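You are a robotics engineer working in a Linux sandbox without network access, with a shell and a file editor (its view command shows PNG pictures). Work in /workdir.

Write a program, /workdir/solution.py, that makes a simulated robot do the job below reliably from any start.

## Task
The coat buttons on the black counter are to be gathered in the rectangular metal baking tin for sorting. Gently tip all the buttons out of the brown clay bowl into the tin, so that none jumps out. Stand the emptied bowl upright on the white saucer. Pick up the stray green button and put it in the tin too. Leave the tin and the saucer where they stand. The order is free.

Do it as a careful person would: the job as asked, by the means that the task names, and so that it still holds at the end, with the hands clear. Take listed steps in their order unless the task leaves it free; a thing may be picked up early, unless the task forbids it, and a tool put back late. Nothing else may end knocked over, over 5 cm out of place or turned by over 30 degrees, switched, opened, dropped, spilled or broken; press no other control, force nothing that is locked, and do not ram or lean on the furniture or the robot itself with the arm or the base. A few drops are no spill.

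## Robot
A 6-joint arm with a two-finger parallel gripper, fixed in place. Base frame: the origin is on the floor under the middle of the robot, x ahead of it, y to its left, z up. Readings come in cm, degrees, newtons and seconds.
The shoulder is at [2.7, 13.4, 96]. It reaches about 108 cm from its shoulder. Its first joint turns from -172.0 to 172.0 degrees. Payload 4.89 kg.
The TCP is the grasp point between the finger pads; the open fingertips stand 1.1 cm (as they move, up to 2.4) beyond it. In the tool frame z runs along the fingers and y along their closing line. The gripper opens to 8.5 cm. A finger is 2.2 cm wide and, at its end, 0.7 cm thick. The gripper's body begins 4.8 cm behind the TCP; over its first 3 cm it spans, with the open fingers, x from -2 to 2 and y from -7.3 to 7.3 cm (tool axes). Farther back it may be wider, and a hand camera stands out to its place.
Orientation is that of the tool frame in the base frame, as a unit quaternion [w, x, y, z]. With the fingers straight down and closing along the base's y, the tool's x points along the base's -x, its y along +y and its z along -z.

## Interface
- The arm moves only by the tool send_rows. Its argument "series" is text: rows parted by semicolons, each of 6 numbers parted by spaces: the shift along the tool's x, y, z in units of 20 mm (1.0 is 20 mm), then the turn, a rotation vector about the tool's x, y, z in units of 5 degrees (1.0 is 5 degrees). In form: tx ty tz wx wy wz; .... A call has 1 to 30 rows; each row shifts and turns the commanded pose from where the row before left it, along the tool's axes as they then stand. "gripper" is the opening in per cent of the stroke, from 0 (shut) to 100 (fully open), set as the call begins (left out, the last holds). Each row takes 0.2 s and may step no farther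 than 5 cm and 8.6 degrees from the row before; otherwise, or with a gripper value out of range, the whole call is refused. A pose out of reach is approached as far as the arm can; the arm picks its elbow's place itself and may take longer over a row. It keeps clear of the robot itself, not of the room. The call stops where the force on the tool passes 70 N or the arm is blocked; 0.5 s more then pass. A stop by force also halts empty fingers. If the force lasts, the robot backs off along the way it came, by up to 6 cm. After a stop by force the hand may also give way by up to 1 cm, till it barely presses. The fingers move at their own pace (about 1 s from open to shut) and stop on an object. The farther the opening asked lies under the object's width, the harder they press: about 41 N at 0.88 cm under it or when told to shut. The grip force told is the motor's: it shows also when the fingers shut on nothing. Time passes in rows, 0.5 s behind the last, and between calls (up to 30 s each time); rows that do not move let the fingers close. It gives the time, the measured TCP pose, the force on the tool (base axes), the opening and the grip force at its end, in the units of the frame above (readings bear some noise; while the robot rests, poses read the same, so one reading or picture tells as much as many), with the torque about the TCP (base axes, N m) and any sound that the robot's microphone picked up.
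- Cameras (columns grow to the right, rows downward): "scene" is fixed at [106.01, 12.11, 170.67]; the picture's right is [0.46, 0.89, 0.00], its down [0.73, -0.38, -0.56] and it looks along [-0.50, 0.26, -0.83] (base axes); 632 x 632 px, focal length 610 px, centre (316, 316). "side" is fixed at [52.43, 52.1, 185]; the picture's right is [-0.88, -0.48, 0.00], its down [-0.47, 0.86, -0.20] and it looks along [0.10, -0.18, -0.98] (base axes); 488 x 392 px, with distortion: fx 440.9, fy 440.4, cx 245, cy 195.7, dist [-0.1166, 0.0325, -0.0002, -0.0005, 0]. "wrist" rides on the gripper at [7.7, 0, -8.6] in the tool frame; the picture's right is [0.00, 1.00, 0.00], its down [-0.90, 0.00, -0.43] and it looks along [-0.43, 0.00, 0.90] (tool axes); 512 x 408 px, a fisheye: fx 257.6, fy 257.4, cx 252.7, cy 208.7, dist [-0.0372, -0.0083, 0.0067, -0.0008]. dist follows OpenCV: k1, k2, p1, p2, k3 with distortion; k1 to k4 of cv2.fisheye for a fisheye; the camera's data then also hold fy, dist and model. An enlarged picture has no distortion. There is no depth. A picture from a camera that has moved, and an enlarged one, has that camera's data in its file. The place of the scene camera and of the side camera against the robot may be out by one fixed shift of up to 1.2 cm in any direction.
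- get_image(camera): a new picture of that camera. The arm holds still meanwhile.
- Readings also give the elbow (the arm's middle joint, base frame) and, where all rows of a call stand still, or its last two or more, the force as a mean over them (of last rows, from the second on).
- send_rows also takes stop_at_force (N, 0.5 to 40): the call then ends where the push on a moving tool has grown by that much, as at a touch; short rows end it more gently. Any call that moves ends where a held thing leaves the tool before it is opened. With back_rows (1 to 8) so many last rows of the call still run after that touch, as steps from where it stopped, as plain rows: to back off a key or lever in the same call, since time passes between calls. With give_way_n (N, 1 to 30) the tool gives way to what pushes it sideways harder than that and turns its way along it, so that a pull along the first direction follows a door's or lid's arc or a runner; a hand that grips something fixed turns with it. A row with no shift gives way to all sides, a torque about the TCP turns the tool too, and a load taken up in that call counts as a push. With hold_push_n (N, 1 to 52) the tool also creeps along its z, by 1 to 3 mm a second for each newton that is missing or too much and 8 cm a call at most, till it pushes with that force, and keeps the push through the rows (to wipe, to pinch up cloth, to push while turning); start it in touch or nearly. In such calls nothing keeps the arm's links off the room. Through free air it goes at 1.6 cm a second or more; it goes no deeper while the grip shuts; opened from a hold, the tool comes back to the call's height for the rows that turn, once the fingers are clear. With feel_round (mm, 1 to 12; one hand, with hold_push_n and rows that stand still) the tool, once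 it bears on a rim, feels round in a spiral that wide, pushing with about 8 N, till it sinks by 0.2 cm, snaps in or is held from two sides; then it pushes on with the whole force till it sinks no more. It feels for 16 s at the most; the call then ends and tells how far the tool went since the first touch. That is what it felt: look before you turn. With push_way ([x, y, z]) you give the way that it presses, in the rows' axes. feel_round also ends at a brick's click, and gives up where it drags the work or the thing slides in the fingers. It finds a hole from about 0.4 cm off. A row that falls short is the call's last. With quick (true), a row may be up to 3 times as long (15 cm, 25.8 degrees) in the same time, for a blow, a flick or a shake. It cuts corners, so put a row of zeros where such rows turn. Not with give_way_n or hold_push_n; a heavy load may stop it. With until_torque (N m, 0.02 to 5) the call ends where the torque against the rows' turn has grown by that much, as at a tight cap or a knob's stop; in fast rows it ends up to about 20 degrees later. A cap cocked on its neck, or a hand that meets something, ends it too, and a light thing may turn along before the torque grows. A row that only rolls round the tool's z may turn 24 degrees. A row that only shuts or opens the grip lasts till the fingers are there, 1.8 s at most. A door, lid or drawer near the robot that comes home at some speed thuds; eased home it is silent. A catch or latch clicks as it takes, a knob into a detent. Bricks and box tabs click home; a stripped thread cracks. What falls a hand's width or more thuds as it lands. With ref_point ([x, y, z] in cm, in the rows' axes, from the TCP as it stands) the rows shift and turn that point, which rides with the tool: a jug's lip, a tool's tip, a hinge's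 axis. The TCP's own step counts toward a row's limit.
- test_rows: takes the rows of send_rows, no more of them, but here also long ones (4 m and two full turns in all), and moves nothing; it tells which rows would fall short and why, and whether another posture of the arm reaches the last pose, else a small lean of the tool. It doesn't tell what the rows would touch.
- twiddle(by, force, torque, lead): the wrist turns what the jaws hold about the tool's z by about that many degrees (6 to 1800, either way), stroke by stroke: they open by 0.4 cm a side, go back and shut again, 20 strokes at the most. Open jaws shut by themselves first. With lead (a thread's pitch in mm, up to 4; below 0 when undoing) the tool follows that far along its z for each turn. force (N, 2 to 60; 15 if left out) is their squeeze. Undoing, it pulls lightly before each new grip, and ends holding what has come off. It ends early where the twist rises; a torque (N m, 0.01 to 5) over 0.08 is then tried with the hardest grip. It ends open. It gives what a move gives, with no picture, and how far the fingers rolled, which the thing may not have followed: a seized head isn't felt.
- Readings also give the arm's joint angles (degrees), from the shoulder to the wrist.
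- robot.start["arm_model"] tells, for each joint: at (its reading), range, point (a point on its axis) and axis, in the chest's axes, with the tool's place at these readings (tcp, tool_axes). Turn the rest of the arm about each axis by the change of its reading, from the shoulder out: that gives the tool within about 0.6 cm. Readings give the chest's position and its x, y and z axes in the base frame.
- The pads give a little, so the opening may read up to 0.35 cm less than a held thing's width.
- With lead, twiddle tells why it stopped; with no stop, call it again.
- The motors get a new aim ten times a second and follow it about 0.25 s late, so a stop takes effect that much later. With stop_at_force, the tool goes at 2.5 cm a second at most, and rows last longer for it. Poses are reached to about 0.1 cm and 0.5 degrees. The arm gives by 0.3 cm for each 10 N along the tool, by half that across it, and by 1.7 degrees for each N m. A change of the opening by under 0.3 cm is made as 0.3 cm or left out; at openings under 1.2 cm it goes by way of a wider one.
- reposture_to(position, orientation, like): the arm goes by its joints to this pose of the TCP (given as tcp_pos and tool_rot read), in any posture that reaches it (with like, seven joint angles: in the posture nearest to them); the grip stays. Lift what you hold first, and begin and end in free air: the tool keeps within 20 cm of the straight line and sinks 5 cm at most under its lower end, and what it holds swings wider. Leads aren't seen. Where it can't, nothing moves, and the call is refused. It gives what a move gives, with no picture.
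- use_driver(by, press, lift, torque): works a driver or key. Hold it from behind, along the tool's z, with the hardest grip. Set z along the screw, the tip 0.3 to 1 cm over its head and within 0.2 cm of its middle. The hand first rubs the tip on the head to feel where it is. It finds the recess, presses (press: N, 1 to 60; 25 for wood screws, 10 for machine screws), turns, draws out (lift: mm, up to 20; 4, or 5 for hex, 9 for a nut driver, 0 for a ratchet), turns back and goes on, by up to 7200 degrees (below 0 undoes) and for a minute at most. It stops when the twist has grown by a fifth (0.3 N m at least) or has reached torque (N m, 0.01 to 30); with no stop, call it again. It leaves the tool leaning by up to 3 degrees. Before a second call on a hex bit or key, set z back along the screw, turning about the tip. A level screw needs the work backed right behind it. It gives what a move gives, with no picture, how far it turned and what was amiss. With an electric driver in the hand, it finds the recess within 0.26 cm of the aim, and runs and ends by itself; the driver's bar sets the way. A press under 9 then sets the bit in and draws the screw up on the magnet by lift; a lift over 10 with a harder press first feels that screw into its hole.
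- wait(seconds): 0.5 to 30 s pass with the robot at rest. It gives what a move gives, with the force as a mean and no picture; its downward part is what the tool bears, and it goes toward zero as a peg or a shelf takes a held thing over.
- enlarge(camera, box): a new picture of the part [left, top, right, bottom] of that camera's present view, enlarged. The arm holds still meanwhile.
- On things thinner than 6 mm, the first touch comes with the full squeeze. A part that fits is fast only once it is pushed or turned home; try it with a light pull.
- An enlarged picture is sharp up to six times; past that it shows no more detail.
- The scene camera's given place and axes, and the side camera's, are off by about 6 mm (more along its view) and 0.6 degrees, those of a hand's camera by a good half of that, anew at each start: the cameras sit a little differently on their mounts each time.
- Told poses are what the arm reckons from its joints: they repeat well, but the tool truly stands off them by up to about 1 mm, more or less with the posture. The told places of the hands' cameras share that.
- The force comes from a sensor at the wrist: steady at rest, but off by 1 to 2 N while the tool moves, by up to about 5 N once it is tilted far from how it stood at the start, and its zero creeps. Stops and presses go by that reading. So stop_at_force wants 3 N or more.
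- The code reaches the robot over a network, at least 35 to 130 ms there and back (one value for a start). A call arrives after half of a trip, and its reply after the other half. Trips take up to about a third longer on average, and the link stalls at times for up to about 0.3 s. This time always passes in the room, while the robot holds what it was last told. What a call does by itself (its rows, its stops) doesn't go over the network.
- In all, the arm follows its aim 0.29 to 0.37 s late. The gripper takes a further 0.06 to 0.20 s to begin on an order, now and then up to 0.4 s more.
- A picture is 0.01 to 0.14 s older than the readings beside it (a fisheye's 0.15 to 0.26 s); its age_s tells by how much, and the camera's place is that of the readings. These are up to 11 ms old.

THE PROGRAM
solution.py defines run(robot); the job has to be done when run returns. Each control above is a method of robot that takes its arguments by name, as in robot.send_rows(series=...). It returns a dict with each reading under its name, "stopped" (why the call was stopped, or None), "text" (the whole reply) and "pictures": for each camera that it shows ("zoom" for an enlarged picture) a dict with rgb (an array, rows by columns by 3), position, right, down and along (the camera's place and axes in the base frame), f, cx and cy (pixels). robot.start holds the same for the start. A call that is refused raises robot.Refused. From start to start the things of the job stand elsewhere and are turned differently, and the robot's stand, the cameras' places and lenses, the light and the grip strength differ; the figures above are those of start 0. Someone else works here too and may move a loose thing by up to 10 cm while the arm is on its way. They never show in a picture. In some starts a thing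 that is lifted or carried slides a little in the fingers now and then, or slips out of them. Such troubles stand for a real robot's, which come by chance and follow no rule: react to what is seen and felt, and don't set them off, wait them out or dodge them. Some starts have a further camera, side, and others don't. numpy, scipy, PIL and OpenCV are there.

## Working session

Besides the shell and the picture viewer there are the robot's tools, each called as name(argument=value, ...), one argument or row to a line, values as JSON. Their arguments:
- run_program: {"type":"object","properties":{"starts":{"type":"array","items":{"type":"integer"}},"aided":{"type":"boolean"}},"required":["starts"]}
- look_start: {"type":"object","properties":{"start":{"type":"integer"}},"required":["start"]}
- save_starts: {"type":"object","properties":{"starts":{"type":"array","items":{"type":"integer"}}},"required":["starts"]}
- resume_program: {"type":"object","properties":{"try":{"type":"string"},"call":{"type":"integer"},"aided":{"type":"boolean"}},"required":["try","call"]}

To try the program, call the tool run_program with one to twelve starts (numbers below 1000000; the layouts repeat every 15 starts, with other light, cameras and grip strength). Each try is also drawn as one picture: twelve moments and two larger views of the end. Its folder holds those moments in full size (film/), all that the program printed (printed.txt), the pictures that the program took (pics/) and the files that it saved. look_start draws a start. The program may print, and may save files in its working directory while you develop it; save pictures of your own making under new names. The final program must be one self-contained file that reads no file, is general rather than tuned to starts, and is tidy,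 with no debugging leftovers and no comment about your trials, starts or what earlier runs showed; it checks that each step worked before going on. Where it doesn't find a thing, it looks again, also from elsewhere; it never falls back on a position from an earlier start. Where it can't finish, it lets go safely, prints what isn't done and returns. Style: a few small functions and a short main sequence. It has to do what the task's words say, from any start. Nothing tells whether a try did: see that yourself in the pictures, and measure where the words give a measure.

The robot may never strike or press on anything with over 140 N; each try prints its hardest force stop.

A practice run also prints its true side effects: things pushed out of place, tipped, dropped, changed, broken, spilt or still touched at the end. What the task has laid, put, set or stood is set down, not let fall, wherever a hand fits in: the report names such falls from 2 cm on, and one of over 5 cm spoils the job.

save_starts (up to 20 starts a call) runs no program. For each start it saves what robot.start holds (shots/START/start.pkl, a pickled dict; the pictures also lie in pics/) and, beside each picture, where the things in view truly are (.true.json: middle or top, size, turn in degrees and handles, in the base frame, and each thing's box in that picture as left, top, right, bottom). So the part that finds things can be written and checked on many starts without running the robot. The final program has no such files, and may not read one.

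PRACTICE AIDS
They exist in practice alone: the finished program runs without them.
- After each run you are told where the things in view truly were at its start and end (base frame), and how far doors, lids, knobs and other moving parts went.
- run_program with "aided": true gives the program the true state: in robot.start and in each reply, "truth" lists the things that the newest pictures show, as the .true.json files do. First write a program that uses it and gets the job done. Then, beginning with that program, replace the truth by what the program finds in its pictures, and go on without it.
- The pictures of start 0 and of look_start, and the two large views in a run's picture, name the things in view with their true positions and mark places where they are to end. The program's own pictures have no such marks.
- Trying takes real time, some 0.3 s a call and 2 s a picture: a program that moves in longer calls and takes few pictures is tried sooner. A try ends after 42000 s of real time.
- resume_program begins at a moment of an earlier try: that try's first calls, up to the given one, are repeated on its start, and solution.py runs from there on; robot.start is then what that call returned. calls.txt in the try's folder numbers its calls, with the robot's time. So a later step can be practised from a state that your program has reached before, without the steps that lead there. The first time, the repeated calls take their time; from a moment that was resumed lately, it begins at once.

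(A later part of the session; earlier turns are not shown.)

run_program(
  starts=[1200,1201,1202,1203,1204,1205,1206,1207],
)

```text
start 1200: the program ran to its end; ended at 132 s after 52 calls; force stops 0; side effects: none; picture: runs/014_start1200/film.png
truly, at the start (base frame, cm): clay bowl middle [80.8, 23.1, 83.2], turned -169.0 degrees; baking tin middle [54.4, 51.6, 82.5], turned -45.0 degrees; coat button middle [82.4, 22.9, 81.1], turned -168.0 degrees; coat button middle [79.5, 22.3, 81.1], turned -168.0 degrees; coat button middle [80.4, 25.0, 81.1], turned -168.0 degrees; saucer middle [85.4, 44.5, 81.2], turned -132.0 degrees; coat button middle [96.1, 37.4, 80.7], turned -74.0 degrees
truly, at the end (base frame, cm): clay bowl middle [85.3, 44.4, 83.8], turned -157.0 degrees; baking tin middle [54.4, 51.6, 82.5], turned -45.0 degrees; coat button middle [52.9, 50.9, 81.1], turned -66.0 degrees; coat button middle [57.4, 49.3, 81.1], turned -15.0 degrees; coat button middle [54.9, 53.4, 81.1], turned -9.0 degrees; saucer middle [85.4, 44.6, 81.2], turned -131.0 degrees; coat button middle [60.5, 45.5, 81.1], turned -70.0 degrees
truly, parts that move: blender dial turns from 0 (shut) to 100 (open) degrees: 0 at the start, 0 to 0 on the way, 0 at the end; blender rotor turns from 0 (shut) to 360 (open) degrees: 0 at the start, 0 to 0 on the way, 0 at the end; coffee maker switch turns from -12 (shut) to 12 (open) degrees: -12 at the start, -12 to -12 on the way, -12 at the end; corner cupboard latch turns from 0 (shut) to 90 (open) degrees: -0 at the start, -0 to -0 on the way, -0 at the end; coffee maker lid turns from 0 (shut) to 93 (open) degrees: -0 at the start, -0 to -0 on the way, -0 at the end; corner cupboard door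 bolt slides from 0 (shut) to 30 (open) mm: 0 at the start, 0 to 0 on the way, 0 at the end; rice cooker key slides from 0 (shut) to 12 (open) mm: -0 at the start, -0 to -0 on the way, -0 at the end

start 1201: the program ran to its end; ended at 130 s after 53 calls; force stops 0; side effects: none; picture: runs/014_start1201/film.png
truly, at the start (base frame, cm): clay bowl middle [70.4, 37.6, 83.2], turned 104.0 degrees; baking tin middle [42.8, 59.2, 82.5], turned -59.0 degrees; coat button middle [70.3, 36.0, 81.1], turned 104.0 degrees; coat button middle [69.6, 38.9, 81.1], turned 104.0 degrees; coat button middle [72.3, 38.1, 81.1], turned 104.0 degrees; saucer middle [89.0, 32.9, 81.2], turned 152.0 degrees; coat button middle [77.3, 23.0, 80.7], turned 93.0 degrees
truly, at the end (base frame, cm): clay bowl middle [89.0, 32.8, 83.8], turned 99.0 degrees; baking tin middle [42.8, 59.2, 82.5], turned -59.0 degrees; coat button middle [44.1, 58.1, 81.1], turned 19.0 degrees; coat button middle [48.2, 60.0, 81.1], turned 21.0 degrees; coat button middle [41.9, 60.0, 81.1], turned 61.0 degrees; saucer middle [89.0, 32.9, 81.2], turned 152.0 degrees; coat button middle [45.9, 54.2, 81.1], turned 128.0 degrees; blender dial middle [84.9, 49.8, 87.2], turned to 0.0 degrees (shut 0.0, open 100.0); blender lid middle [90.9, 57.5, 120.3], turned -36.0 degrees; blender jug middle [88.5, 59.5, 107.9], turned 141.0 degrees
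truly, parts that move: blender dial turns from 0 (shut) to 100 (open) degrees: 0 at the start, 0 to 0 on the way, 0 at the end; coffee maker lid turns from 0 (shut) to 93 (open) degrees: -0 at the start, -0 to -0 on the way, -0 at the end; coffee maker switch turns from -12 (shut) to 12 (open) degrees: -12 at the start, -12 to -12 on the way, -12 at the end; blender rotor turns from 0 (shut) to 360 (open) degrees: 0 at the start, 0 to 0 on the way, 0 at the end; corner cupboard latch turns from 0 (shut) to 90 (open) degrees: -0 at the start, -0 to -0 on the way, -0 at the end; corner cupboard door bolt slides from 0 (shut) to 30 (open) mm: 0 at the start, 0 to 0 on the way, 0 at the end; corner cupboard right door turns from 0 (shut) to 115 (open) degrees: 0 at the start, 0 to 0 on the way, 0 at the end; corner cupboard left door turns from 0 (shut) to 100 (open) degrees: 0 at the start, 0 to 0 on the way, 0 at the end

start 1202: the program ran to its end; ended at 151 s after 61 calls; force stops 0; side effects: none; picture: runs/014_start1202/film.png
truly, at the start (base frame, cm): clay bowl middle [77.0, 13.4, 83.2], turned -148.0 degrees; baking tin middle [34.6, 65.9, 82.5], turned 51.0 degrees; coat button middle [78.5, 13.7, 81.1], turned -148.0 degrees; coat button middle [76.0, 12.1, 81.1], turned -148.0 degrees; coat button middle [76.0, 15.0, 81.1], turned -148.0 degrees; saucer middle [53.9, 44.5, 81.2], turned -120.0 degrees; coat button middle [64.1, 33.1, 80.7], turned 150.0 degrees
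truly, at the end (base frame, cm): clay bowl middle [53.7, 44.3, 83.8], turned -122.0 degrees; baking tin middle [34.6, 65.9, 82.5], turned 51.0 degrees; coat button middle [35.7, 64.1, 81.1], turned -51.0 degrees; coat button middle [40.4, 61.4, 81.1], turned -39.0 degrees; coat button middle [40.0, 66.0, 81.1], turned 48.0 degrees; saucer middle [53.8, 44.5, 81.2], turned -119.0 degrees; coat button middle [30.7, 61.0, 81.1], turned -172.0 degrees; coffee maker lid middle [73.3, 70.4, 111.3], turned to -0.0 degrees (shut 0.0, open 93.0); blender jug middle [85.0, 56.0, 107.9], turned 141.0 degrees; blender lid middle [87.4, 54.0, 120.3], turned -36.0 degrees; coffee carafe middle [70.8, 65.2, 90.4], turned -99.0 degrees; coffee maker switch middle [66.2, 61.1, 82.1], turned to -12.0 degrees (shut -12.0, open 12.0); blender dial middle [81.4, 46.2, 87.2], turned to 0.0 degrees (shut 0.0, open 100.0); blender rotor middle [87.3, 54.1, 98.7], turned to 0.0 degrees (shut 0.0, open 360.0); lid middle [56.4, 84.3, 115.5], turned -39.0 degrees
truly, parts that move: blender dial turns from 0 (shut) to 100 (open) degrees: 0 at the start, 0 to 0 on the way, 0 at the end; coffee maker lid turns from 0 (shut) to 93 (open) degrees: -0 at the start, -0 to -0 on the way, -0 at the end; blender rotor turns from 0 (shut) to 360 (open) degrees: 0 at the start, 0 to 0 on the way, 0 at the end; coffee maker switch turns from -12 (shut) to 12 (open) degrees: -12 at the start, -12 to -12 on the way, -12 at the end; corner cupboard door bolt slides from 0 (shut) to 30 (open) mm: 0 at the start, 0 to 0 on the way, 0 at the end; corner cupboard latch turns from 0 (shut) to 90 (open) degrees: -0 at the start, -0 to -0 on the way, -0 at the end; rice cooker key slides from 0 (shut) to 12 (open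) mm: -0 at the start, -0 to -0 on the way, -0 at the end; rice cooker lid turns from 0 (shut) to 84 (open) degrees: -0 at the start, -0 to -0 on the way, -0 at the end

start 1203: the program ran to its end; ended at 133 s after 54 calls; force stops 0; side effects: none; picture: runs/014_start1203/film.png
truly, at the start (base frame, cm): clay bowl middle [76.4, 16.9, 83.2], turned -157.0 degrees; baking tin middle [41.8, 51.8, 82.5], turned 139.0 degrees; coat button middle [78.0, 17.0, 81.1], turned -157.0 degrees; coat button middle [75.2, 15.9, 81.1], turned -157.0 degrees; coat button middle [75.7, 18.7, 81.1], turned -157.0 degrees; saucer middle [65.5, 32.5, 81.2], turned 136.0 degrees; coat button middle [93.0, 26.5, 80.7], turned -89.0 degrees
truly, at the end (base frame, cm): clay bowl middle [65.4, 32.2, 83.8], turned -141.0 degrees; baking tin middle [41.8, 51.8, 82.5], turned 139.0 degrees; coat button middle [43.5, 50.3, 81.1], turned 138.0 degrees; coat button middle [43.4, 44.4, 81.1], turned -85.0 degrees; coat button middle [45.3, 48.6, 81.4], turned 101.0 degrees; saucer middle [65.5, 32.4, 81.2], turned 137.0 degrees; coat button middle [46.4, 47.8, 81.1], turned -57.0 degrees; blender jug middle [88.5, 52.5, 107.9], turned 141.0 degrees; blender lid middle [90.9, 50.5, 120.3], turned -36.0 degrees; blender dial middle [84.9, 42.7, 87.2], turned to 0.0 degrees (shut 0.0, open 100.0); blender rotor middle [90.9, 50.6, 98.7], turned to 0.0 degrees (shut 0.0, open 360.0); coffee maker lid middle [76.8, 66.9, 111.3], turned to -0.0 degrees (shut 0.0, open 93.0); coffee maker switch middle [69.7, 57.5, 82.1], turned to -12.0 degrees (shut -12.0, open 12.0); coffee carafe middle [74.3, 61.7, 90.4], turned -99.0 degrees
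truly, parts that move: blender dial turns from 0 (shut) to 100 (open) degrees: 0 at the start, 0 to 0 on the way, 0 at the end; blender rotor turns from 0 (shut) to 360 (open) degrees: 0 at the start, 0 to 0 on the way, 0 at the end; coffee maker lid turns from 0 (shut) to 93 (open) degrees: -0 at the start, -0 to -0 on the way, -0 at the end; coffee maker switch turns from -12 (shut) to 12 (open) degrees: -12 at the start, -12 to -12 on the way, -12 at the end; sandwich press plate turns from 0 (shut) to 100 (open) degrees: -0 at the start, -0 to -0 on the way, -0 at the end; corner cupboard latch turns from 0 (shut) to 90 (open) degrees: -0 at the start, -0 to -0 on the way, -0 at the end; corner cupboard door bolt slides from 0 (shut) to 30 (open) mm: 0 at the start, 0 to 0 on the way, 0 at the end; rice cooker key slides from 0 (shut) to 12 (open) mm: -0 at the start, -0 to -0 on the way, -0 at the end

start 1204: the program ran to its end; ended at 137 s after 54 calls; force stops 0; side effects: none; picture: runs/014_start1204/film.png
truly, at the start (base frame, cm): clay bowl middle [70.9, 26.5, 83.2], turned -17.0 degrees; baking tin middle [39.6, 65.5, 82.5], turned 150.0 degrees; coat button middle [69.6, 27.4, 81.1], turned -16.0 degrees; coat button middle [72.5, 26.6, 81.1], turned -16.0 degrees; coat button middle [70.4, 24.7, 81.1], turned -16.0 degrees; saucer middle [72.8, 50.5, 81.2], turned 133.0 degrees; coat button middle [84.6, 27.9, 80.7], turned -51.0 degrees
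truly, at the end (base frame, cm): clay bowl middle [72.8, 50.4, 83.8], turned -2.0 degrees; baking tin middle [39.6, 65.5, 82.5], turned 150.0 degrees; coat button middle [40.3, 65.0, 81.5], turned 74.0 degrees; coat button middle [39.7, 65.4, 81.1], turned -167.0 degrees; coat button middle [37.6, 63.8, 81.1], turned 173.0 degrees; saucer middle [72.8, 50.5, 81.2], turned 134.0 degrees; coat button middle [44.6, 62.5, 81.1], turned -12.0 degrees; blender dial middle [81.4, 53.3, 87.2], turned to 0.0 degrees (shut 0.0, open 100.0); blender lid middle [87.4, 61.1, 120.3], turned -36.0 degrees; blender jug middle [85.0, 63.1, 107.9], turned 141.0 degrees; blender rotor middle [87.3, 61.2, 98.7], turned to 0.0 degrees (shut 0.0, open 360.0)
truly, parts that move: blender dial turns from 0 (shut) to 100 (open) degrees: 0 at the start, 0 to 0 on the way, 0 at the end; coffee maker lid turns from 0 (shut) to 93 (open) degrees: -0 at the start, -0 to -0 on the way, -0 at the end; coffee maker switch turns from -12 (shut) to 12 (open) degrees: -12 at the start, -12 to -12 on the way, -12 at the end; blender rotor turns from 0 (shut) to 360 (open) degrees: 0 at the start, 0 to 0 on the way, 0 at the end; sandwich press plate turns from 0 (shut) to 100 (open) degrees: -0 at the start, -0 to -0 on the way, -0 at the end; corner cupboard door bolt slides from 0 (shut) to 30 (open) mm: 0 at the start, 0 to 0 on the way, 0 at the end; corner cupboard latch turns from 0 (shut) to 90 (open) degrees: -0 at the start, -0 to -0 on the way, -0 at the end; rice cooker key slides from 0 (shut) to 12 (open) mm: -0 at the start, -0 to -0 on the way, -0 at the end

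start 1205: the program ran to its end; ended at 126 s after 52 calls; force stops 0; side effects: none; picture: runs/014_start1205/film.png
truly, at the start (base frame, cm): clay bowl middle [65.5, 33.0, 83.2], turned 51.0 degrees; baking tin middle [43.8, 55.2, 82.5], turned -45.0 degrees; coat button middle [64.1, 32.1, 81.1], turned 51.0 degrees; coat button middle [66.0, 34.4, 81.1], turned 51.0 degrees; coat button middle [67.0, 31.7, 81.1], turned 51.0 degrees; saucer middle [72.1, 48.7, 81.2], turned 157.0 degrees; coat button middle [78.2, 23.1, 80.7], turned -149.0 degrees
truly, at the end (base frame, cm): clay bowl middle [72.0, 48.7, 83.7], turned 58.0 degrees; baking tin middle [43.8, 55.2, 82.5], turned -45.0 degrees; coat button middle [55.2, 50.6, 81.1], turned -70.0 degrees; coat button middle [43.1, 56.6, 81.1], turned 123.0 degrees; coat button middle [41.8, 54.5, 81.1], turned 114.0 degrees; saucer middle [72.0, 48.7, 81.2], turned 158.0 degrees; coat button middle [48.1, 50.8, 81.1], turned -117.0 degrees; blender dial middle [81.4, 53.3, 87.2], turned to 0.0 degrees (shut 0.0, open 100.0); blender lid middle [87.4, 61.1, 120.3], turned -36.0 degrees; blender jug middle [85.0, 63.1, 107.9], turned 141.0 degrees; blender rotor middle [87.3, 61.2, 98.7], turned to 0.0 degrees (shut 0.0, open 360.0)
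truly, parts that move: blender dial turns from 0 (shut) to 100 (open) degrees: 0 at the start, 0 to 0 on the way, 0 at the end; coffee maker lid turns from 0 (shut) to 93 (open) degrees: -0 at the start, -0 to -0 on the way, -0 at the end; coffee maker switch turns from -12 (shut) to 12 (open) degrees: -12 at the start, -12 to -12 on the way, -12 at the end; blender rotor turns from 0 (shut) to 360 (open) degrees: 0 at the start, 0 to 0 on the way, 0 at the end; sandwich press plate turns from 0 (shut) to 100 (open) degrees: -0 at the start, -0 to -0 on the way, -0 at the end; corner cupboard door bolt slides from 0 (shut) to 30 (open) mm: 0 at the start, 0 to 0 on the way, 0 at the end; corner cupboard latch turns from 0 (shut) to 90 (open) degrees: -0 at the start, -0 to -0 on the way, -0 at the end; rice cooker key slides from 0 (shut) to 12 (open) mm: -0 at the start, -0 to -0 on the way, -0 at the end

start 1206: the program ran to its end; ended at 134 s after 54 calls; force stops 0; side effects: none; picture: runs/014_start1206/film.png
truly, at the start (base frame, cm): clay bowl middle [74.6, 21.9, 83.2], turned -130.0 degrees; baking tin middle [42.5, 60.9, 82.5], turned 150.0 degrees; coat button middle [75.9, 22.7, 81.1], turned -130.0 degrees; coat button middle [74.0, 20.4, 81.1], turned -130.0 degrees; coat button middle [73.1, 23.1, 81.1], turned -130.0 degrees; saucer middle [74.4, 47.6, 81.2], turned 41.0 degrees; coat button middle [84.1, 10.9, 80.7], turned 88.0 degrees
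truly, at the end (base frame, cm): clay bowl middle [74.3, 47.4, 83.8], turned -115.0 degrees; baking tin middle [42.5, 60.9, 82.5], turned 150.0 degrees; coat button middle [46.1, 60.5, 81.1], turned -89.0 degrees; coat button middle [48.5, 49.0, 81.1], turned 19.0 degrees; coat button middle [43.4, 61.9, 81.1], turned 15.0 degrees; saucer middle [74.4, 47.6, 81.2], turned 41.0 degrees; coat button middle [48.5, 57.0, 81.1], turned 126.0 degrees; blender dial middle [81.4, 53.3, 87.2], turned to 0.0 degrees (shut 0.0, open 100.0); blender lid middle [87.4, 61.1, 120.3], turned -36.0 degrees; blender jug middle [85.0, 63.1, 107.9], turned 141.0 degrees
truly, parts that move: blender dial turns from 0 (shut) to 100 (open) degrees: 0 at the start, 0 to 0 on the way, 0 at the end; coffee maker lid turns from 0 (shut) to 93 (open) degrees: -0 at the start, -0 to -0 on the way, -0 at the end; coffee maker switch turns from -12 (shut) to 12 (open) degrees: -12 at the start, -12 to -12 on the way, -12 at the end; sandwich press plate turns from 0 (shut) to 100 (open) degrees: -0 at the start, -0 to -0 on the way, -0 at the end; blender rotor turns from 0 (shut) to 360 (open) degrees: 0 at the start, 0 to 0 on the way, 0 at the end; corner cupboard latch turns from 0 (shut) to 90 (open) degrees: -0 at the start, -0 to -0 on the way, -0 at the end; corner cupboard door bolt slides from 0 (shut) to 30 (open) mm: 0 at the start, 0 to 0 on the way, 0 at the end; rice cooker key slides from 0 (shut) to 12 (open) mm: -0 at the start, -0 to -0 on the way, -0 at the end

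start 1207: the program ran to its end; ended at 131 s after 53 calls; force stops 0; side effects: none; picture: runs/014_start1207/film.png
truly, at the start (base frame, cm): clay bowl middle [61.5, 46.2, 83.2], turned 104.0 degrees; baking tin middle [40.0, 65.8, 82.5], turned 128.0 degrees; coat button middle [61.4, 44.7, 81.1], turned 104.0 degrees; coat button middle [60.7, 47.6, 81.1], turned 104.0 degrees; coat button middle [63.4, 46.7, 81.1], turned 104.0 degrees; saucer middle [81.5, 41.6, 81.2], turned -51.0 degrees; coat button middle [74.6, 48.9, 80.7], turned 103.0 degrees
truly, at the end (base frame, cm): clay bowl middle [81.4, 41.5, 83.8], turned 92.0 degrees; baking tin middle [40.0, 65.8, 82.5], turned 128.0 degrees; coat button middle [49.7, 57.1, 82.0], turned 158.0 degrees; coat button middle [42.9, 66.0, 81.1], turned -85.0 degrees; coat button middle [52.3, 60.7, 81.1], turned 110.0 degrees; saucer middle [81.4, 41.6, 81.2], turned -51.0 degrees; coat button middle [43.9, 60.9, 81.1], turned 125.0 degrees; blender jug middle [85.0, 63.1, 107.9], turned 141.0 degrees; blender lid middle [87.4, 61.1, 120.3], turned -36.0 degrees; blender dial middle [81.4, 53.3, 87.2], turned to 0.0 degrees (shut 0.0, open 100.0); blender rotor middle [87.3, 61.2, 98.7], turned to 0.0 degrees (shut 0.0, open 360.0); coffee maker lid middle [73.3, 77.5, 111.3], turned to -0.0 degrees (shut 0.0, open 93.0)
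truly, parts that move: blender dial turns from 0 (shut) to 100 (open) degrees: 0 at the start, 0 to 0 on the way, 0 at the end; coffee maker lid turns from 0 (shut) to 93 (open) degrees: -0 at the start, -0 to -0 on the way, -0 at the end; coffee maker switch turns from -12 (shut) to 12 (open) degrees: -12 at the start, -12 to -12 on the way, -12 at the end; blender rotor turns from 0 (shut) to 360 (open) degrees: 0 at the start, 0 to 0 on the way, 0 at the end; corner cupboard door bolt slides from 0 (shut) to 30 (open) mm: 0 at the start, 0 to 0 on the way, 0 at the end; corner cupboard latch turns from 0 (shut) to 90 (open) degrees: -0 at the start, -0 to -0 on the way, -0 at the end; rice cooker key slides from 0 (shut) to 12 (open) mm: -0 at the start, -0 to -0 on the way, -0 at the end; rice cooker lid turns from 0 (shut) to 84 (open) degrees: -0 at the start, -0 to -0 on the way, -0 at the end
```

run_program(
  starts=[1208,1209,1210,1211,1212,1213,1214],
)

```text
start 1208: the program ran to its end; ended at 126 s after 51 calls; force stops 0; side effects: none; picture: runs/015_start1208/film.png
truly, at the start (base frame, cm): clay bowl middle [64.7, 25.8, 83.2], turned -4.0 degrees; baking tin middle [41.9, 53.7, 82.5], turned 143.0 degrees; coat button middle [63.2, 26.4, 81.1], turned -4.0 degrees; coat button middle [66.2, 26.2, 81.1], turned -4.0 degrees; coat button middle [64.6, 23.9, 81.1], turned -4.0 degrees; saucer middle [75.6, 39.0, 81.2], turned 61.0 degrees; coat button middle [79.1, 11.2, 80.7], turned -90.0 degrees
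truly, at the end (base frame, cm): clay bowl middle [75.6, 38.9, 83.8], turned 4.0 degrees; baking tin middle [41.9, 53.7, 82.5], turned 143.0 degrees; coat button middle [46.1, 52.8, 81.1], turned -133.0 degrees; coat button middle [42.2, 54.2, 81.1], turned 158.0 degrees; coat button middle [43.1, 48.8, 81.1], turned -82.0 degrees; saucer middle [75.6, 38.9, 81.2], turned 62.0 degrees; coat button middle [46.7, 50.2, 81.1], turned -47.0 degrees; blender lid middle [87.4, 54.0, 120.3], turned -36.0 degrees; blender jug middle [85.0, 56.0, 107.9], turned 141.0 degrees; blender dial middle [81.4, 46.2, 87.2], turned to 0.0 degrees (shut 0.0, open 100.0); coffee maker lid middle [73.3, 70.4, 111.3], turned to -0.0 degrees (shut 0.0, open 93.0)
truly, parts that move: blender dial turns from 0 (shut) to 100 (open) degrees: 0 at the start, 0 to 0 on the way, 0 at the end; blender rotor turns from 0 (shut) to 360 (open) degrees: 0 at the start, 0 to 0 on the way, 0 at the end; coffee maker lid turns from 0 (shut) to 93 (open) degrees: -0 at the start, -0 to -0 on the way, -0 at the end; coffee maker switch turns from -12 (shut) to 12 (open) degrees: -12 at the start, -12 to -12 on the way, -12 at the end; sandwich press plate turns from 0 (shut) to 100 (open) degrees: -0 at the start, -0 to -0 on the way, -0 at the end; sandwich press switch turns from -7 (shut) to 7 (open) degrees: -7 at the start, -7 to -7 on the way, -7 at the end; corner cupboard latch turns from 0 (shut) to 90 (open) degrees: -0 at the start, -0 to -0 on the way, -0 at the end; corner cupboard door bolt slides from 0 (shut) to 30 (open) mm: 0 at the start, 0 to 0 on the way, 0 at the end

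start 1209: the program ran to its end; ended at 123 s after 52 calls; force stops 0; side effects: none; picture: runs/015_start1209/film.png
truly, at the start (base frame, cm): clay bowl middle [74.4, 15.7, 83.2], turned -135.0 degrees; baking tin middle [51.5, 46.7, 82.5], turned -43.0 degrees; coat button middle [75.8, 16.4, 81.1], turned -135.0 degrees; coat button middle [73.7, 14.3, 81.1], turned -135.0 degrees; coat button middle [73.0, 17.1, 81.1], turned -135.0 degrees; saucer middle [88.1, 26.8, 81.2], turned -131.0 degrees; coat button middle [68.1, 29.9, 80.7], turned -26.0 degrees
truly, at the end (base frame, cm): clay bowl middle [88.0, 26.8, 83.8], turned -127.0 degrees; baking tin middle [51.5, 46.7, 82.5], turned -43.0 degrees; coat button middle [52.0, 47.7, 81.1], turned -101.0 degrees; coat button middle [53.6, 42.9, 81.1], turned 44.0 degrees; coat button middle [54.8, 46.1, 81.1], turned 17.0 degrees; saucer middle [88.0, 26.8, 81.2], turned -130.0 degrees; coat button middle [55.9, 42.6, 81.1], turned -11.0 degrees; blender lid middle [90.9, 50.5, 120.3], turned -36.0 degrees; blender jug middle [88.5, 52.5, 107.9], turned 141.0 degrees; blender dial middle [84.9, 42.7, 87.2], turned to 0.0 degrees (shut 0.0, open 100.0); blender rotor middle [90.8, 50.6, 98.7], turned to 0.0 degrees (shut 0.0, open 360.0); coffee maker lid middle [76.8, 66.9, 111.3], turned to -0.0 degrees (shut 0.0, open 93.0)
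truly, parts that move: blender dial turns from 0 (shut) to 100 (open) degrees: 0 at the start, 0 to 0 on the way, 0 at the end; blender rotor turns from 0 (shut) to 360 (open) degrees: 0 at the start, 0 to 0 on the way, 0 at the end; coffee maker lid turns from 0 (shut) to 93 (open) degrees: -0 at the start, -0 to -0 on the way, -0 at the end; coffee maker switch turns from -12 (shut) to 12 (open) degrees: -12 at the start, -12 to -12 on the way, -12 at the end; corner cupboard door bolt slides from 0 (shut) to 30 (open) mm: 0 at the start, 0 to 0 on the way, 0 at the end; corner cupboard latch turns from 0 (shut) to 90 (open) degrees: -0 at the start, -0 to -0 on the way, -0 at the end; rice cooker key slides from 0 (shut) to 12 (open) mm: -0 at the start, -0 to -0 on the way, -0 at the end

start 1210: the program ran to its end; ended at 129 s after 53 calls; force stops 0; side effects: none; picture: runs/015_start1210/film.png
truly, at the start (base frame, cm): clay bowl middle [73.7, 22.1, 83.2], turned 128.0 degrees; baking tin middle [42.4, 65.5, 82.5], turned -43.0 degrees; coat button middle [74.2, 20.6, 81.1], turned 128.0 degrees; coat button middle [72.4, 22.9, 81.1], turned 128.0 degrees; coat button middle [75.2, 23.3, 81.1], turned 128.0 degrees; saucer middle [70.1, 47.0, 81.2], turned -111.0 degrees; coat button middle [65.3, 35.0, 80.7], turned 111.0 degrees
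truly, at the end (base frame, cm): clay bowl middle [70.1, 46.9, 83.8], turned 148.0 degrees; baking tin middle [42.4, 65.5, 82.5], turned -43.0 degrees; coat button middle [45.7, 53.7, 81.1], turned -140.0 degrees; coat button middle [45.0, 64.7, 81.1], turned -158.0 degrees; coat button middle [42.5, 66.3, 81.1], turned -10.0 degrees; saucer middle [70.1, 46.9, 81.2], turned -111.0 degrees; coat button middle [46.8, 61.4, 81.1], turned 137.0 degrees; blender jug middle [88.5, 59.5, 107.9], turned 141.0 degrees; blender lid middle [90.9, 57.5, 120.3], turned -36.0 degrees; blender dial middle [84.9, 49.8, 87.2], turned to 0.0 degrees (shut 0.0, open 100.0); coffee maker lid middle [76.8, 73.9, 111.3], turned to -0.0 degrees (shut 0.0, open 93.0)
truly, parts that move: blender dial turns from 0 (shut) to 100 (open) degrees: 0 at the start, 0 to 0 on the way, 0 at the end; coffee maker lid turns from 0 (shut) to 93 (open) degrees: -0 at the start, -0 to -0 on the way, -0 at the end; coffee maker switch turns from -12 (shut) to 12 (open) degrees: -12 at the start, -12 to -12 on the way, -12 at the end; corner cupboard door bolt slides from 0 (shut) to 30 (open) mm: 0 at the start, 0 to 0 on the way, 0 at the end; corner cupboard latch turns from 0 (shut) to 90 (open) degrees: -0 at the start, -0 to -0 on the way, -0 at the end; blender rotor turns from 0 (shut) to 360 (open) degrees: 0 at the start, 0 to 0 on the way, 0 at the end; rice cooker key slides from 0 (shut) to 12 (open) mm: -0 at the start, -0 to -0 on the way, -0 at the end; rice cooker lid turns from 0 (shut) to 84 (open) degrees: -0 at the start, -0 to -0 on the way, -0 at the end

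start 1211: the program ran to its end; ended at 128 s after 53 calls; force stops 0; side effects: none; picture: runs/015_start1211/film.png
truly, at the start (base frame, cm): clay bowl middle [63.4, 43.4, 83.2], turned 45.0 degrees; baking tin middle [44.6, 57.9, 82.5], turned 144.0 degrees; coat button middle [61.9, 42.7, 81.1], turned 45.0 degrees; coat button middle [64.1, 44.8, 81.1], turned 45.0 degrees; coat button middle [64.7, 42.0, 81.1], turned 45.0 degrees; saucer middle [80.6, 40.9, 81.2], turned -131.0 degrees; coat button middle [76.1, 25.2, 80.7], turned 101.0 degrees
truly, at the end (base frame, cm): clay bowl middle [80.6, 40.9, 83.8], turned 40.0 degrees; baking tin middle [44.6, 57.9, 82.5], turned 144.0 degrees; coat button middle [45.2, 58.5, 81.1], turned 119.0 degrees; coat button middle [43.8, 56.8, 81.3], turned 142.0 degrees; coat button middle [42.7, 55.0, 81.1], turned -108.0 degrees; saucer middle [80.6, 40.9, 81.2], turned -130.0 degrees; coat button middle [49.5, 54.2, 81.1], turned 132.0 degrees; blender dial middle [81.4, 53.3, 87.2], turned to 0.0 degrees (shut 0.0, open 100.0); blender jug middle [85.0, 63.1, 107.9], turned 141.0 degrees; blender lid middle [87.4, 61.1, 120.3], turned -36.0 degrees; blender rotor middle [87.3, 61.2, 98.7], turned to 0.0 degrees (shut 0.0, open 360.0)
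truly, parts that move: blender dial turns from 0 (shut) to 100 (open) degrees: 0 at the start, 0 to 0 on the way, 0 at the end; coffee maker lid turns from 0 (shut) to 93 (open) degrees: -0 at the start, -0 to -0 on the way, -0 at the end; coffee maker switch turns from -12 (shut) to 12 (open) degrees: -12 at the start, -12 to -12 on the way, -12 at the end; blender rotor turns from 0 (shut) to 360 (open) degrees: 0 at the start, 0 to 0 on the way, 0 at the end; corner cupboard latch turns from 0 (shut) to 90 (open) degrees: -0 at the start, -0 to -0 on the way, -0 at the end; sandwich press plate turns from 0 (shut) to 100 (open) degrees: -0 at the start, -0 to -0 on the way, -0 at the end; corner cupboard door bolt slides from 0 (shut) to 30 (open) mm: 0 at the start, 0 to 0 on the way, 0 at the end; rice cooker key slides from 0 (shut) to 12 (open) mm: -0 at the start, -0 to -0 on the way, -0 at the end

start 1212: the program ran to its end; ended at 128 s after 52 calls; force stops 0; side effects: none; picture: runs/015_start1212/film.png
truly, at the start (base frame, cm): clay bowl middle [62.1, 32.6, 83.2], turned 46.0 degrees; baking tin middle [47.4, 51.6, 82.5], turned -45.0 degrees; coat button middle [60.7, 31.8, 81.1], turned 46.0 degrees; coat button middle [62.7, 34.0, 81.1], turned 46.0 degrees; coat button middle [63.5, 31.2, 81.1], turned 46.0 degrees; saucer middle [77.7, 43.8, 81.2], turned 149.0 degrees; coat button middle [77.0, 32.1, 80.7], turned -8.0 degrees
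truly, at the end (base frame, cm): clay bowl middle [77.6, 43.7, 83.8], turned 43.0 degrees; baking tin middle [47.4, 51.6, 82.5], turned -45.0 degrees; coat button middle [47.6, 50.5, 81.4], turned 124.0 degrees; coat button middle [47.7, 52.2, 81.1], turned 130.0 degrees; coat button middle [46.1, 48.4, 81.1], turned 9.0 degrees; saucer middle [77.6, 43.8, 81.2], turned 149.0 degrees; coat button middle [51.6, 47.4, 81.1], turned 14.0 degrees; blender dial middle [84.9, 49.8, 87.2], turned to 0.0 degrees (shut 0.0, open 100.0); blender lid middle [90.9, 57.6, 120.3], turned -36.0 degrees; blender jug middle [88.5, 59.6, 107.9], turned 141.0 degrees
truly, parts that move: blender dial turns from 0 (shut) to 100 (open) degrees: 0 at the start, 0 to 0 on the way, 0 at the end; coffee maker lid turns from 0 (shut) to 93 (open) degrees: -0 at the start, -0 to -0 on the way, -0 at the end; coffee maker switch turns from -12 (shut) to 12 (open) degrees: -12 at the start, -12 to -12 on the way, -12 at the end; blender rotor turns from 0 (shut) to 360 (open) degrees: 0 at the start, 0 to 0 on the way, 0 at the end; corner cupboard latch turns from 0 (shut) to 90 (open) degrees: -0 at the start, -0 to -0 on the way, -0 at the end; corner cupboard door bolt slides from 0 (shut) to 30 (open) mm: 0 at the start, 0 to 0 on the way, 0 at the end; rice cooker key slides from 0 (shut) to 12 (open) mm: -0 at the start, -0 to -0 on the way, -0 at the end

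start 1213: the program ran to its end; ended at 135 s after 53 calls; force stops 0; side effects: none; picture: runs/015_start1213/film.png
truly, at the start (base frame, cm): clay bowl middle [82.4, 12.8, 83.2], turned 127.0 degrees; baking tin middle [50.9, 48.1, 82.5], turned -45.0 degrees; coat button middle [82.9, 11.3, 81.1], turned 127.0 degrees; coat button middle [81.1, 13.7, 81.1], turned 127.0 degrees; coat button middle [83.9, 14.0, 81.1], turned 127.0 degrees; saucer middle [83.4, 38.2, 81.2], turned 7.0 degrees; coat button middle [97.6, 28.8, 80.7], turned -97.0 degrees
truly, at the end (base frame, cm): clay bowl middle [83.4, 38.1, 83.8], turned 144.0 degrees; baking tin middle [50.9, 48.1, 82.5], turned -45.0 degrees; coat button middle [49.6, 46.5, 81.1], turned 46.0 degrees; coat button middle [49.8, 49.3, 81.1], turned 12.0 degrees; coat button middle [63.1, 44.9, 81.1], turned -94.0 degrees; saucer middle [83.4, 38.1, 81.2], turned 7.0 degrees; coat button middle [55.1, 43.8, 81.1], turned -71.0 degrees; blender dial middle [88.5, 46.2, 87.2], turned to 0.0 degrees (shut 0.0, open 100.0); blender lid middle [94.5, 54.0, 120.3], turned -36.0 degrees; blender jug middle [92.1, 56.0, 107.9], turned 141.0 degrees
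truly, parts that move: coffee maker lid turns from 0 (shut) to 93 (open) degrees: -0 at the start, -0 to -0 on the way, -0 at the end; blender dial turns from 0 (shut) to 100 (open) degrees: 0 at the start, 0 to 0 on the way, 0 at the end; blender rotor turns from 0 (shut) to 360 (open) degrees: 0 at the start, 0 to 0 on the way, 0 at the end; sandwich press plate turns from 0 (shut) to 100 (open) degrees: -0 at the start, -0 to -0 on the way, -0 at the end; coffee maker switch turns from -12 (shut) to 12 (open) degrees: -12 at the start, -12 to -12 on the way, -12 at the end; corner cupboard door bolt slides from 0 (shut) to 30 (open) mm: 0 at the start, 0 to 0 on the way, 0 at the end; corner cupboard latch turns from 0 (shut) to 90 (open) degrees: -0 at the start, -0 to -0 on the way, -0 at the end; rice cooker key slides from 0 (shut) to 12 (open) mm: -0 at the start, -0 to -0 on the way, -0 at the end

start 1214: the program ran to its end; ended at 131 s after 52 calls; force stops 0; side effects: none; picture: runs/015_start1214/film.png
truly, at the start (base frame, cm): clay bowl middle [65.4, 45.4, 83.2], turned -168.0 degrees; baking tin middle [44.2, 63.2, 82.5], turned -50.0 degrees; coat button middle [67.0, 45.2, 81.1], turned -168.0 degrees; coat button middle [64.0, 44.6, 81.1], turned -168.0 degrees; coat button middle [65.0, 47.2, 81.1], turned -168.0 degrees; saucer middle [80.2, 37.5, 81.2], turned -134.0 degrees; coat button middle [76.9, 24.4, 80.7], turned -63.0 degrees
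truly, at the end (base frame, cm): clay bowl middle [80.0, 37.4, 83.8], turned -179.0 degrees; baking tin middle [44.2, 63.2, 82.5], turned -50.0 degrees; coat button middle [45.5, 61.9, 81.1], turned 166.0 degrees; coat button middle [38.4, 61.2, 81.1], turned -71.0 degrees; coat button middle [46.2, 64.5, 81.1], turned -155.0 degrees; saucer middle [80.1, 37.5, 81.2], turned -134.0 degrees; coat button middle [48.0, 58.7, 81.1], turned -29.0 degrees; blender jug middle [85.0, 63.1, 107.9], turned 141.0 degrees; blender lid middle [87.4, 61.1, 120.3], turned -36.0 degrees; blender dial middle [81.4, 53.3, 87.2], turned to 0.0 degrees (shut 0.0, open 100.0); blender rotor middle [87.3, 61.2, 98.7], turned to 0.0 degrees (shut 0.0, open 360.0); coffee maker lid middle [73.2, 77.5, 111.3], turned to -0.0 degrees (shut 0.0, open 93.0)
truly, parts that move: blender dial turns from 0 (shut) to 100 (open) degrees: 0 at the start, 0 to 0 on the way, 0 at the end; coffee maker lid turns from 0 (shut) to 93 (open) degrees: -0 at the start, -0 to -0 on the way, -0 at the end; coffee maker switch turns from -12 (shut) to 12 (open) degrees: -12 at the start, -12 to -12 on the way, -12 at the end; blender rotor turns from 0 (shut) to 360 (open) degrees: 0 at the start, 0 to 0 on the way, 0 at the end; sandwich press plate turns from 0 (shut) to 100 (open) degrees: -0 at the start, -0 to -0 on the way, -0 at the end; corner cupboard latch turns from 0 (shut) to 90 (open) degrees: -0 at the start, -0 to -0 on the way, -0 at the end; corner cupboard door bolt slides from 0 (shut) to 30 (open) mm: 0 at the start, 0 to 0 on the way, 0 at the end; rice cooker key slides from 0 (shut) to 12 (open) mm: -0 at the start, -0 to -0 on the way, -0 at the end
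```

```bash
cd /workdir && md5sum solution.py runs/01[45]_*/solution.py | cut -c1-32 | sort | uniq -c; cat runs/01[45]_*/printed.txt | wc -c; python - <<'EOF'
import numpy as np, glob, cv2
E={1200:((54.4,51.6,-45),[(52.9,50.9),(57.4,49.3),(54.9,53.4),(60.5,45.5)]),
1201:((42.8,59.2,-59),[(44.1,58.1),(48.2,60),(41.9,60),(45.9,54.2)]),
1202:((34.6,65.9,51),[(35.7,64.1),(40.4,61.4),(40,66),(30.7,61)]),
1203:((41.8,51.8,139),[(43.5,50.3),(43.4,44.4),(45.3,48.6),(46.4,47.8)]),
1204:((39.6,65.5,150),[(40.3,65),(39.7,65.4),(37.6,63.8),(44.6,62.5)]),
1205:((43.8,55.2,-45),[(55.2,50.6),(43.1,56.6),(41.8,54.5),(48.1,50.8)]),
1206:((42.5,60.9,150),[(46.1,60.5),(48.5,49),(43.4,61.9),(48.5,57)]),
1207:((40,65.8,128),[(49.7,57.1),(42.9,66),(52.3,60.7),(43.9,60.9)]),
1208:((41.9,53.7,143),[(46.1,52.8),(42.2,54.2),(43.1,48.8),(46.7,50.2)]),
1209:((51.5,46.7,-43),[(52,47.7),(53.6,42.9),(54.8,46.1),(55.9,42.6)]),
1210:((42.4,65.5,-43),[(45.7,53.7),(45,64.7),(42.5,66.3),(46.8,61.4)]),
1211:((44.6,57.9,144),[(45.2,58.5),(43.8,56.8),(42.7,55),(49.5,54.2)]),
1212:((47.4,51.6,-45),[(47.6,50.5),(47.7,52.2),(46.1,48.4),(51.6,47.4)]),
1213:((50.9,48.1,-45),[(49.6,46.5),(49.8,49.3),(63.1,44.9),(55.1,43.8)]),
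1214:((44.2,63.2,-50),[(45.5,61.9),(38.4,61.2),(46.2,64.5),(48,58.7)])}
for s,((x,y,a),B) in E.items():
    c,n=np.cos(np.radians(a)),np.sin(np.radians(a)); q=(np.array(B)-[x,y])@np.array([[c,-n],[n,c]])
    print(s,'least margin inside the 30x20 tin: %.1f cm'%(np.array([15,10])-abs(q)).min())
ims=[]
for d in sorted(glob.glob('runs/01[45]_*')):
    im=cv2.imread(sorted(glob.glob(d+'/film/*'))[-1]); im=cv2.resize((255*(im/255.)**.75).astype(np.uint8),(380,380),interpolation=cv2.INTER_AREA)
    cv2.putText(im,d[-4:],(4,16),0,.55,(0,255,255),2); ims.append(im)
cv2.imwrite('/tmp/m.png',np.vstack([np.hstack(ims[i:i+5]) for i in (0,5,10)]))
EOF
```

```text
     16 2daeb8f5f658e0127148f90598b59980
0
1200 least margin inside the 30x20 tin: 6.4 cm
1201 least margin inside the 30x20 tin: 5.0 cm
1202 least margin inside the 30x20 tin: 2.7 cm
1203 least margin inside the 30x20 tin: 5.5 cm
1204 least margin inside the 30x20 tin: 7.5 cm
1205 least margin inside the 30x20 tin: 3.7 cm
1206 least margin inside the 30x20 tin: 2.7 cm
1207 least margin inside the 30x20 tin: 2.2 cm
1208 least margin inside the 30x20 tin: 6.8 cm
1209 least margin inside the 30x20 tin: 8.2 cm
1210 least margin inside the 30x20 tin: 3.6 cm
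1211 least margin inside the 30x20 tin: 6.5 cm
1212 least margin inside the 30x20 tin: 6.8 cm
1213 least margin inside the 30x20 tin: 3.6 cm
1214 least margin inside the 30x20 tin: 4.3 cm
```

View /tmp/m.png

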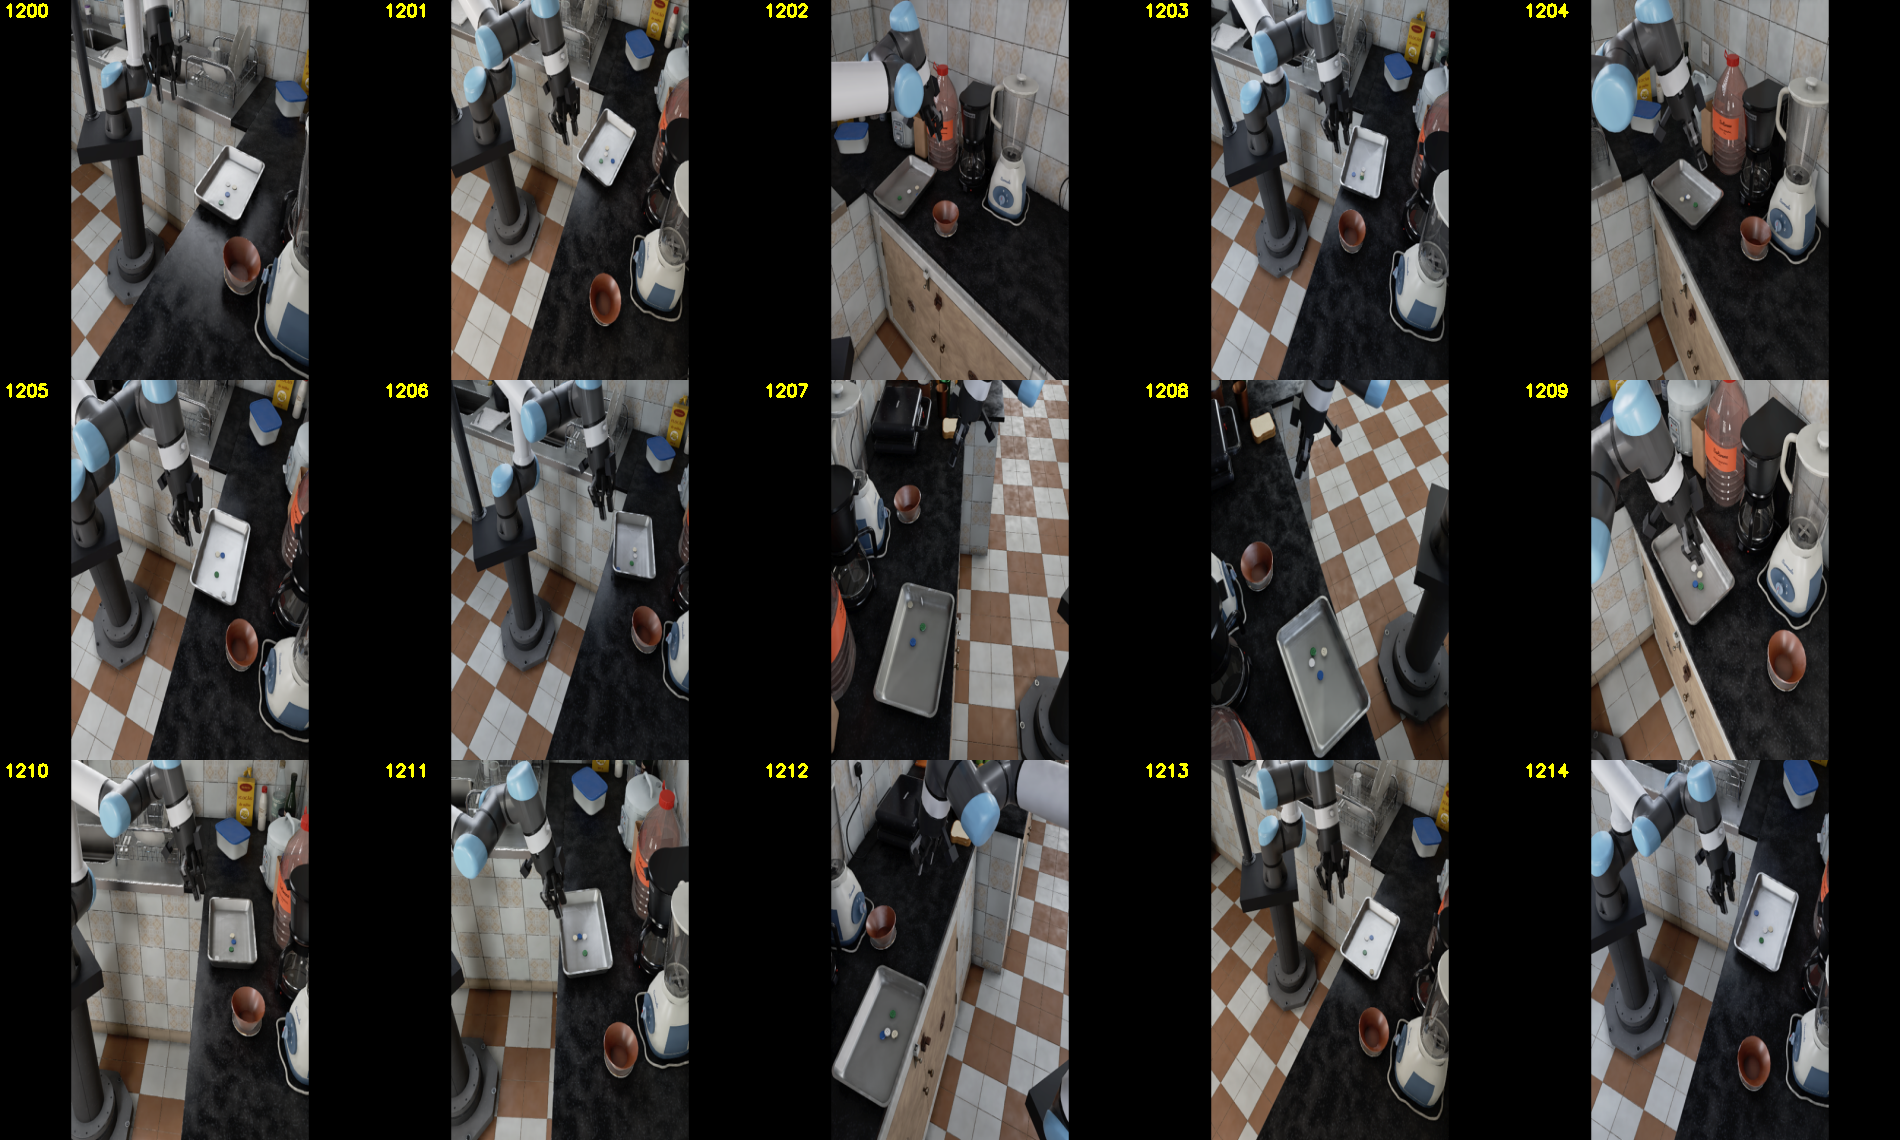

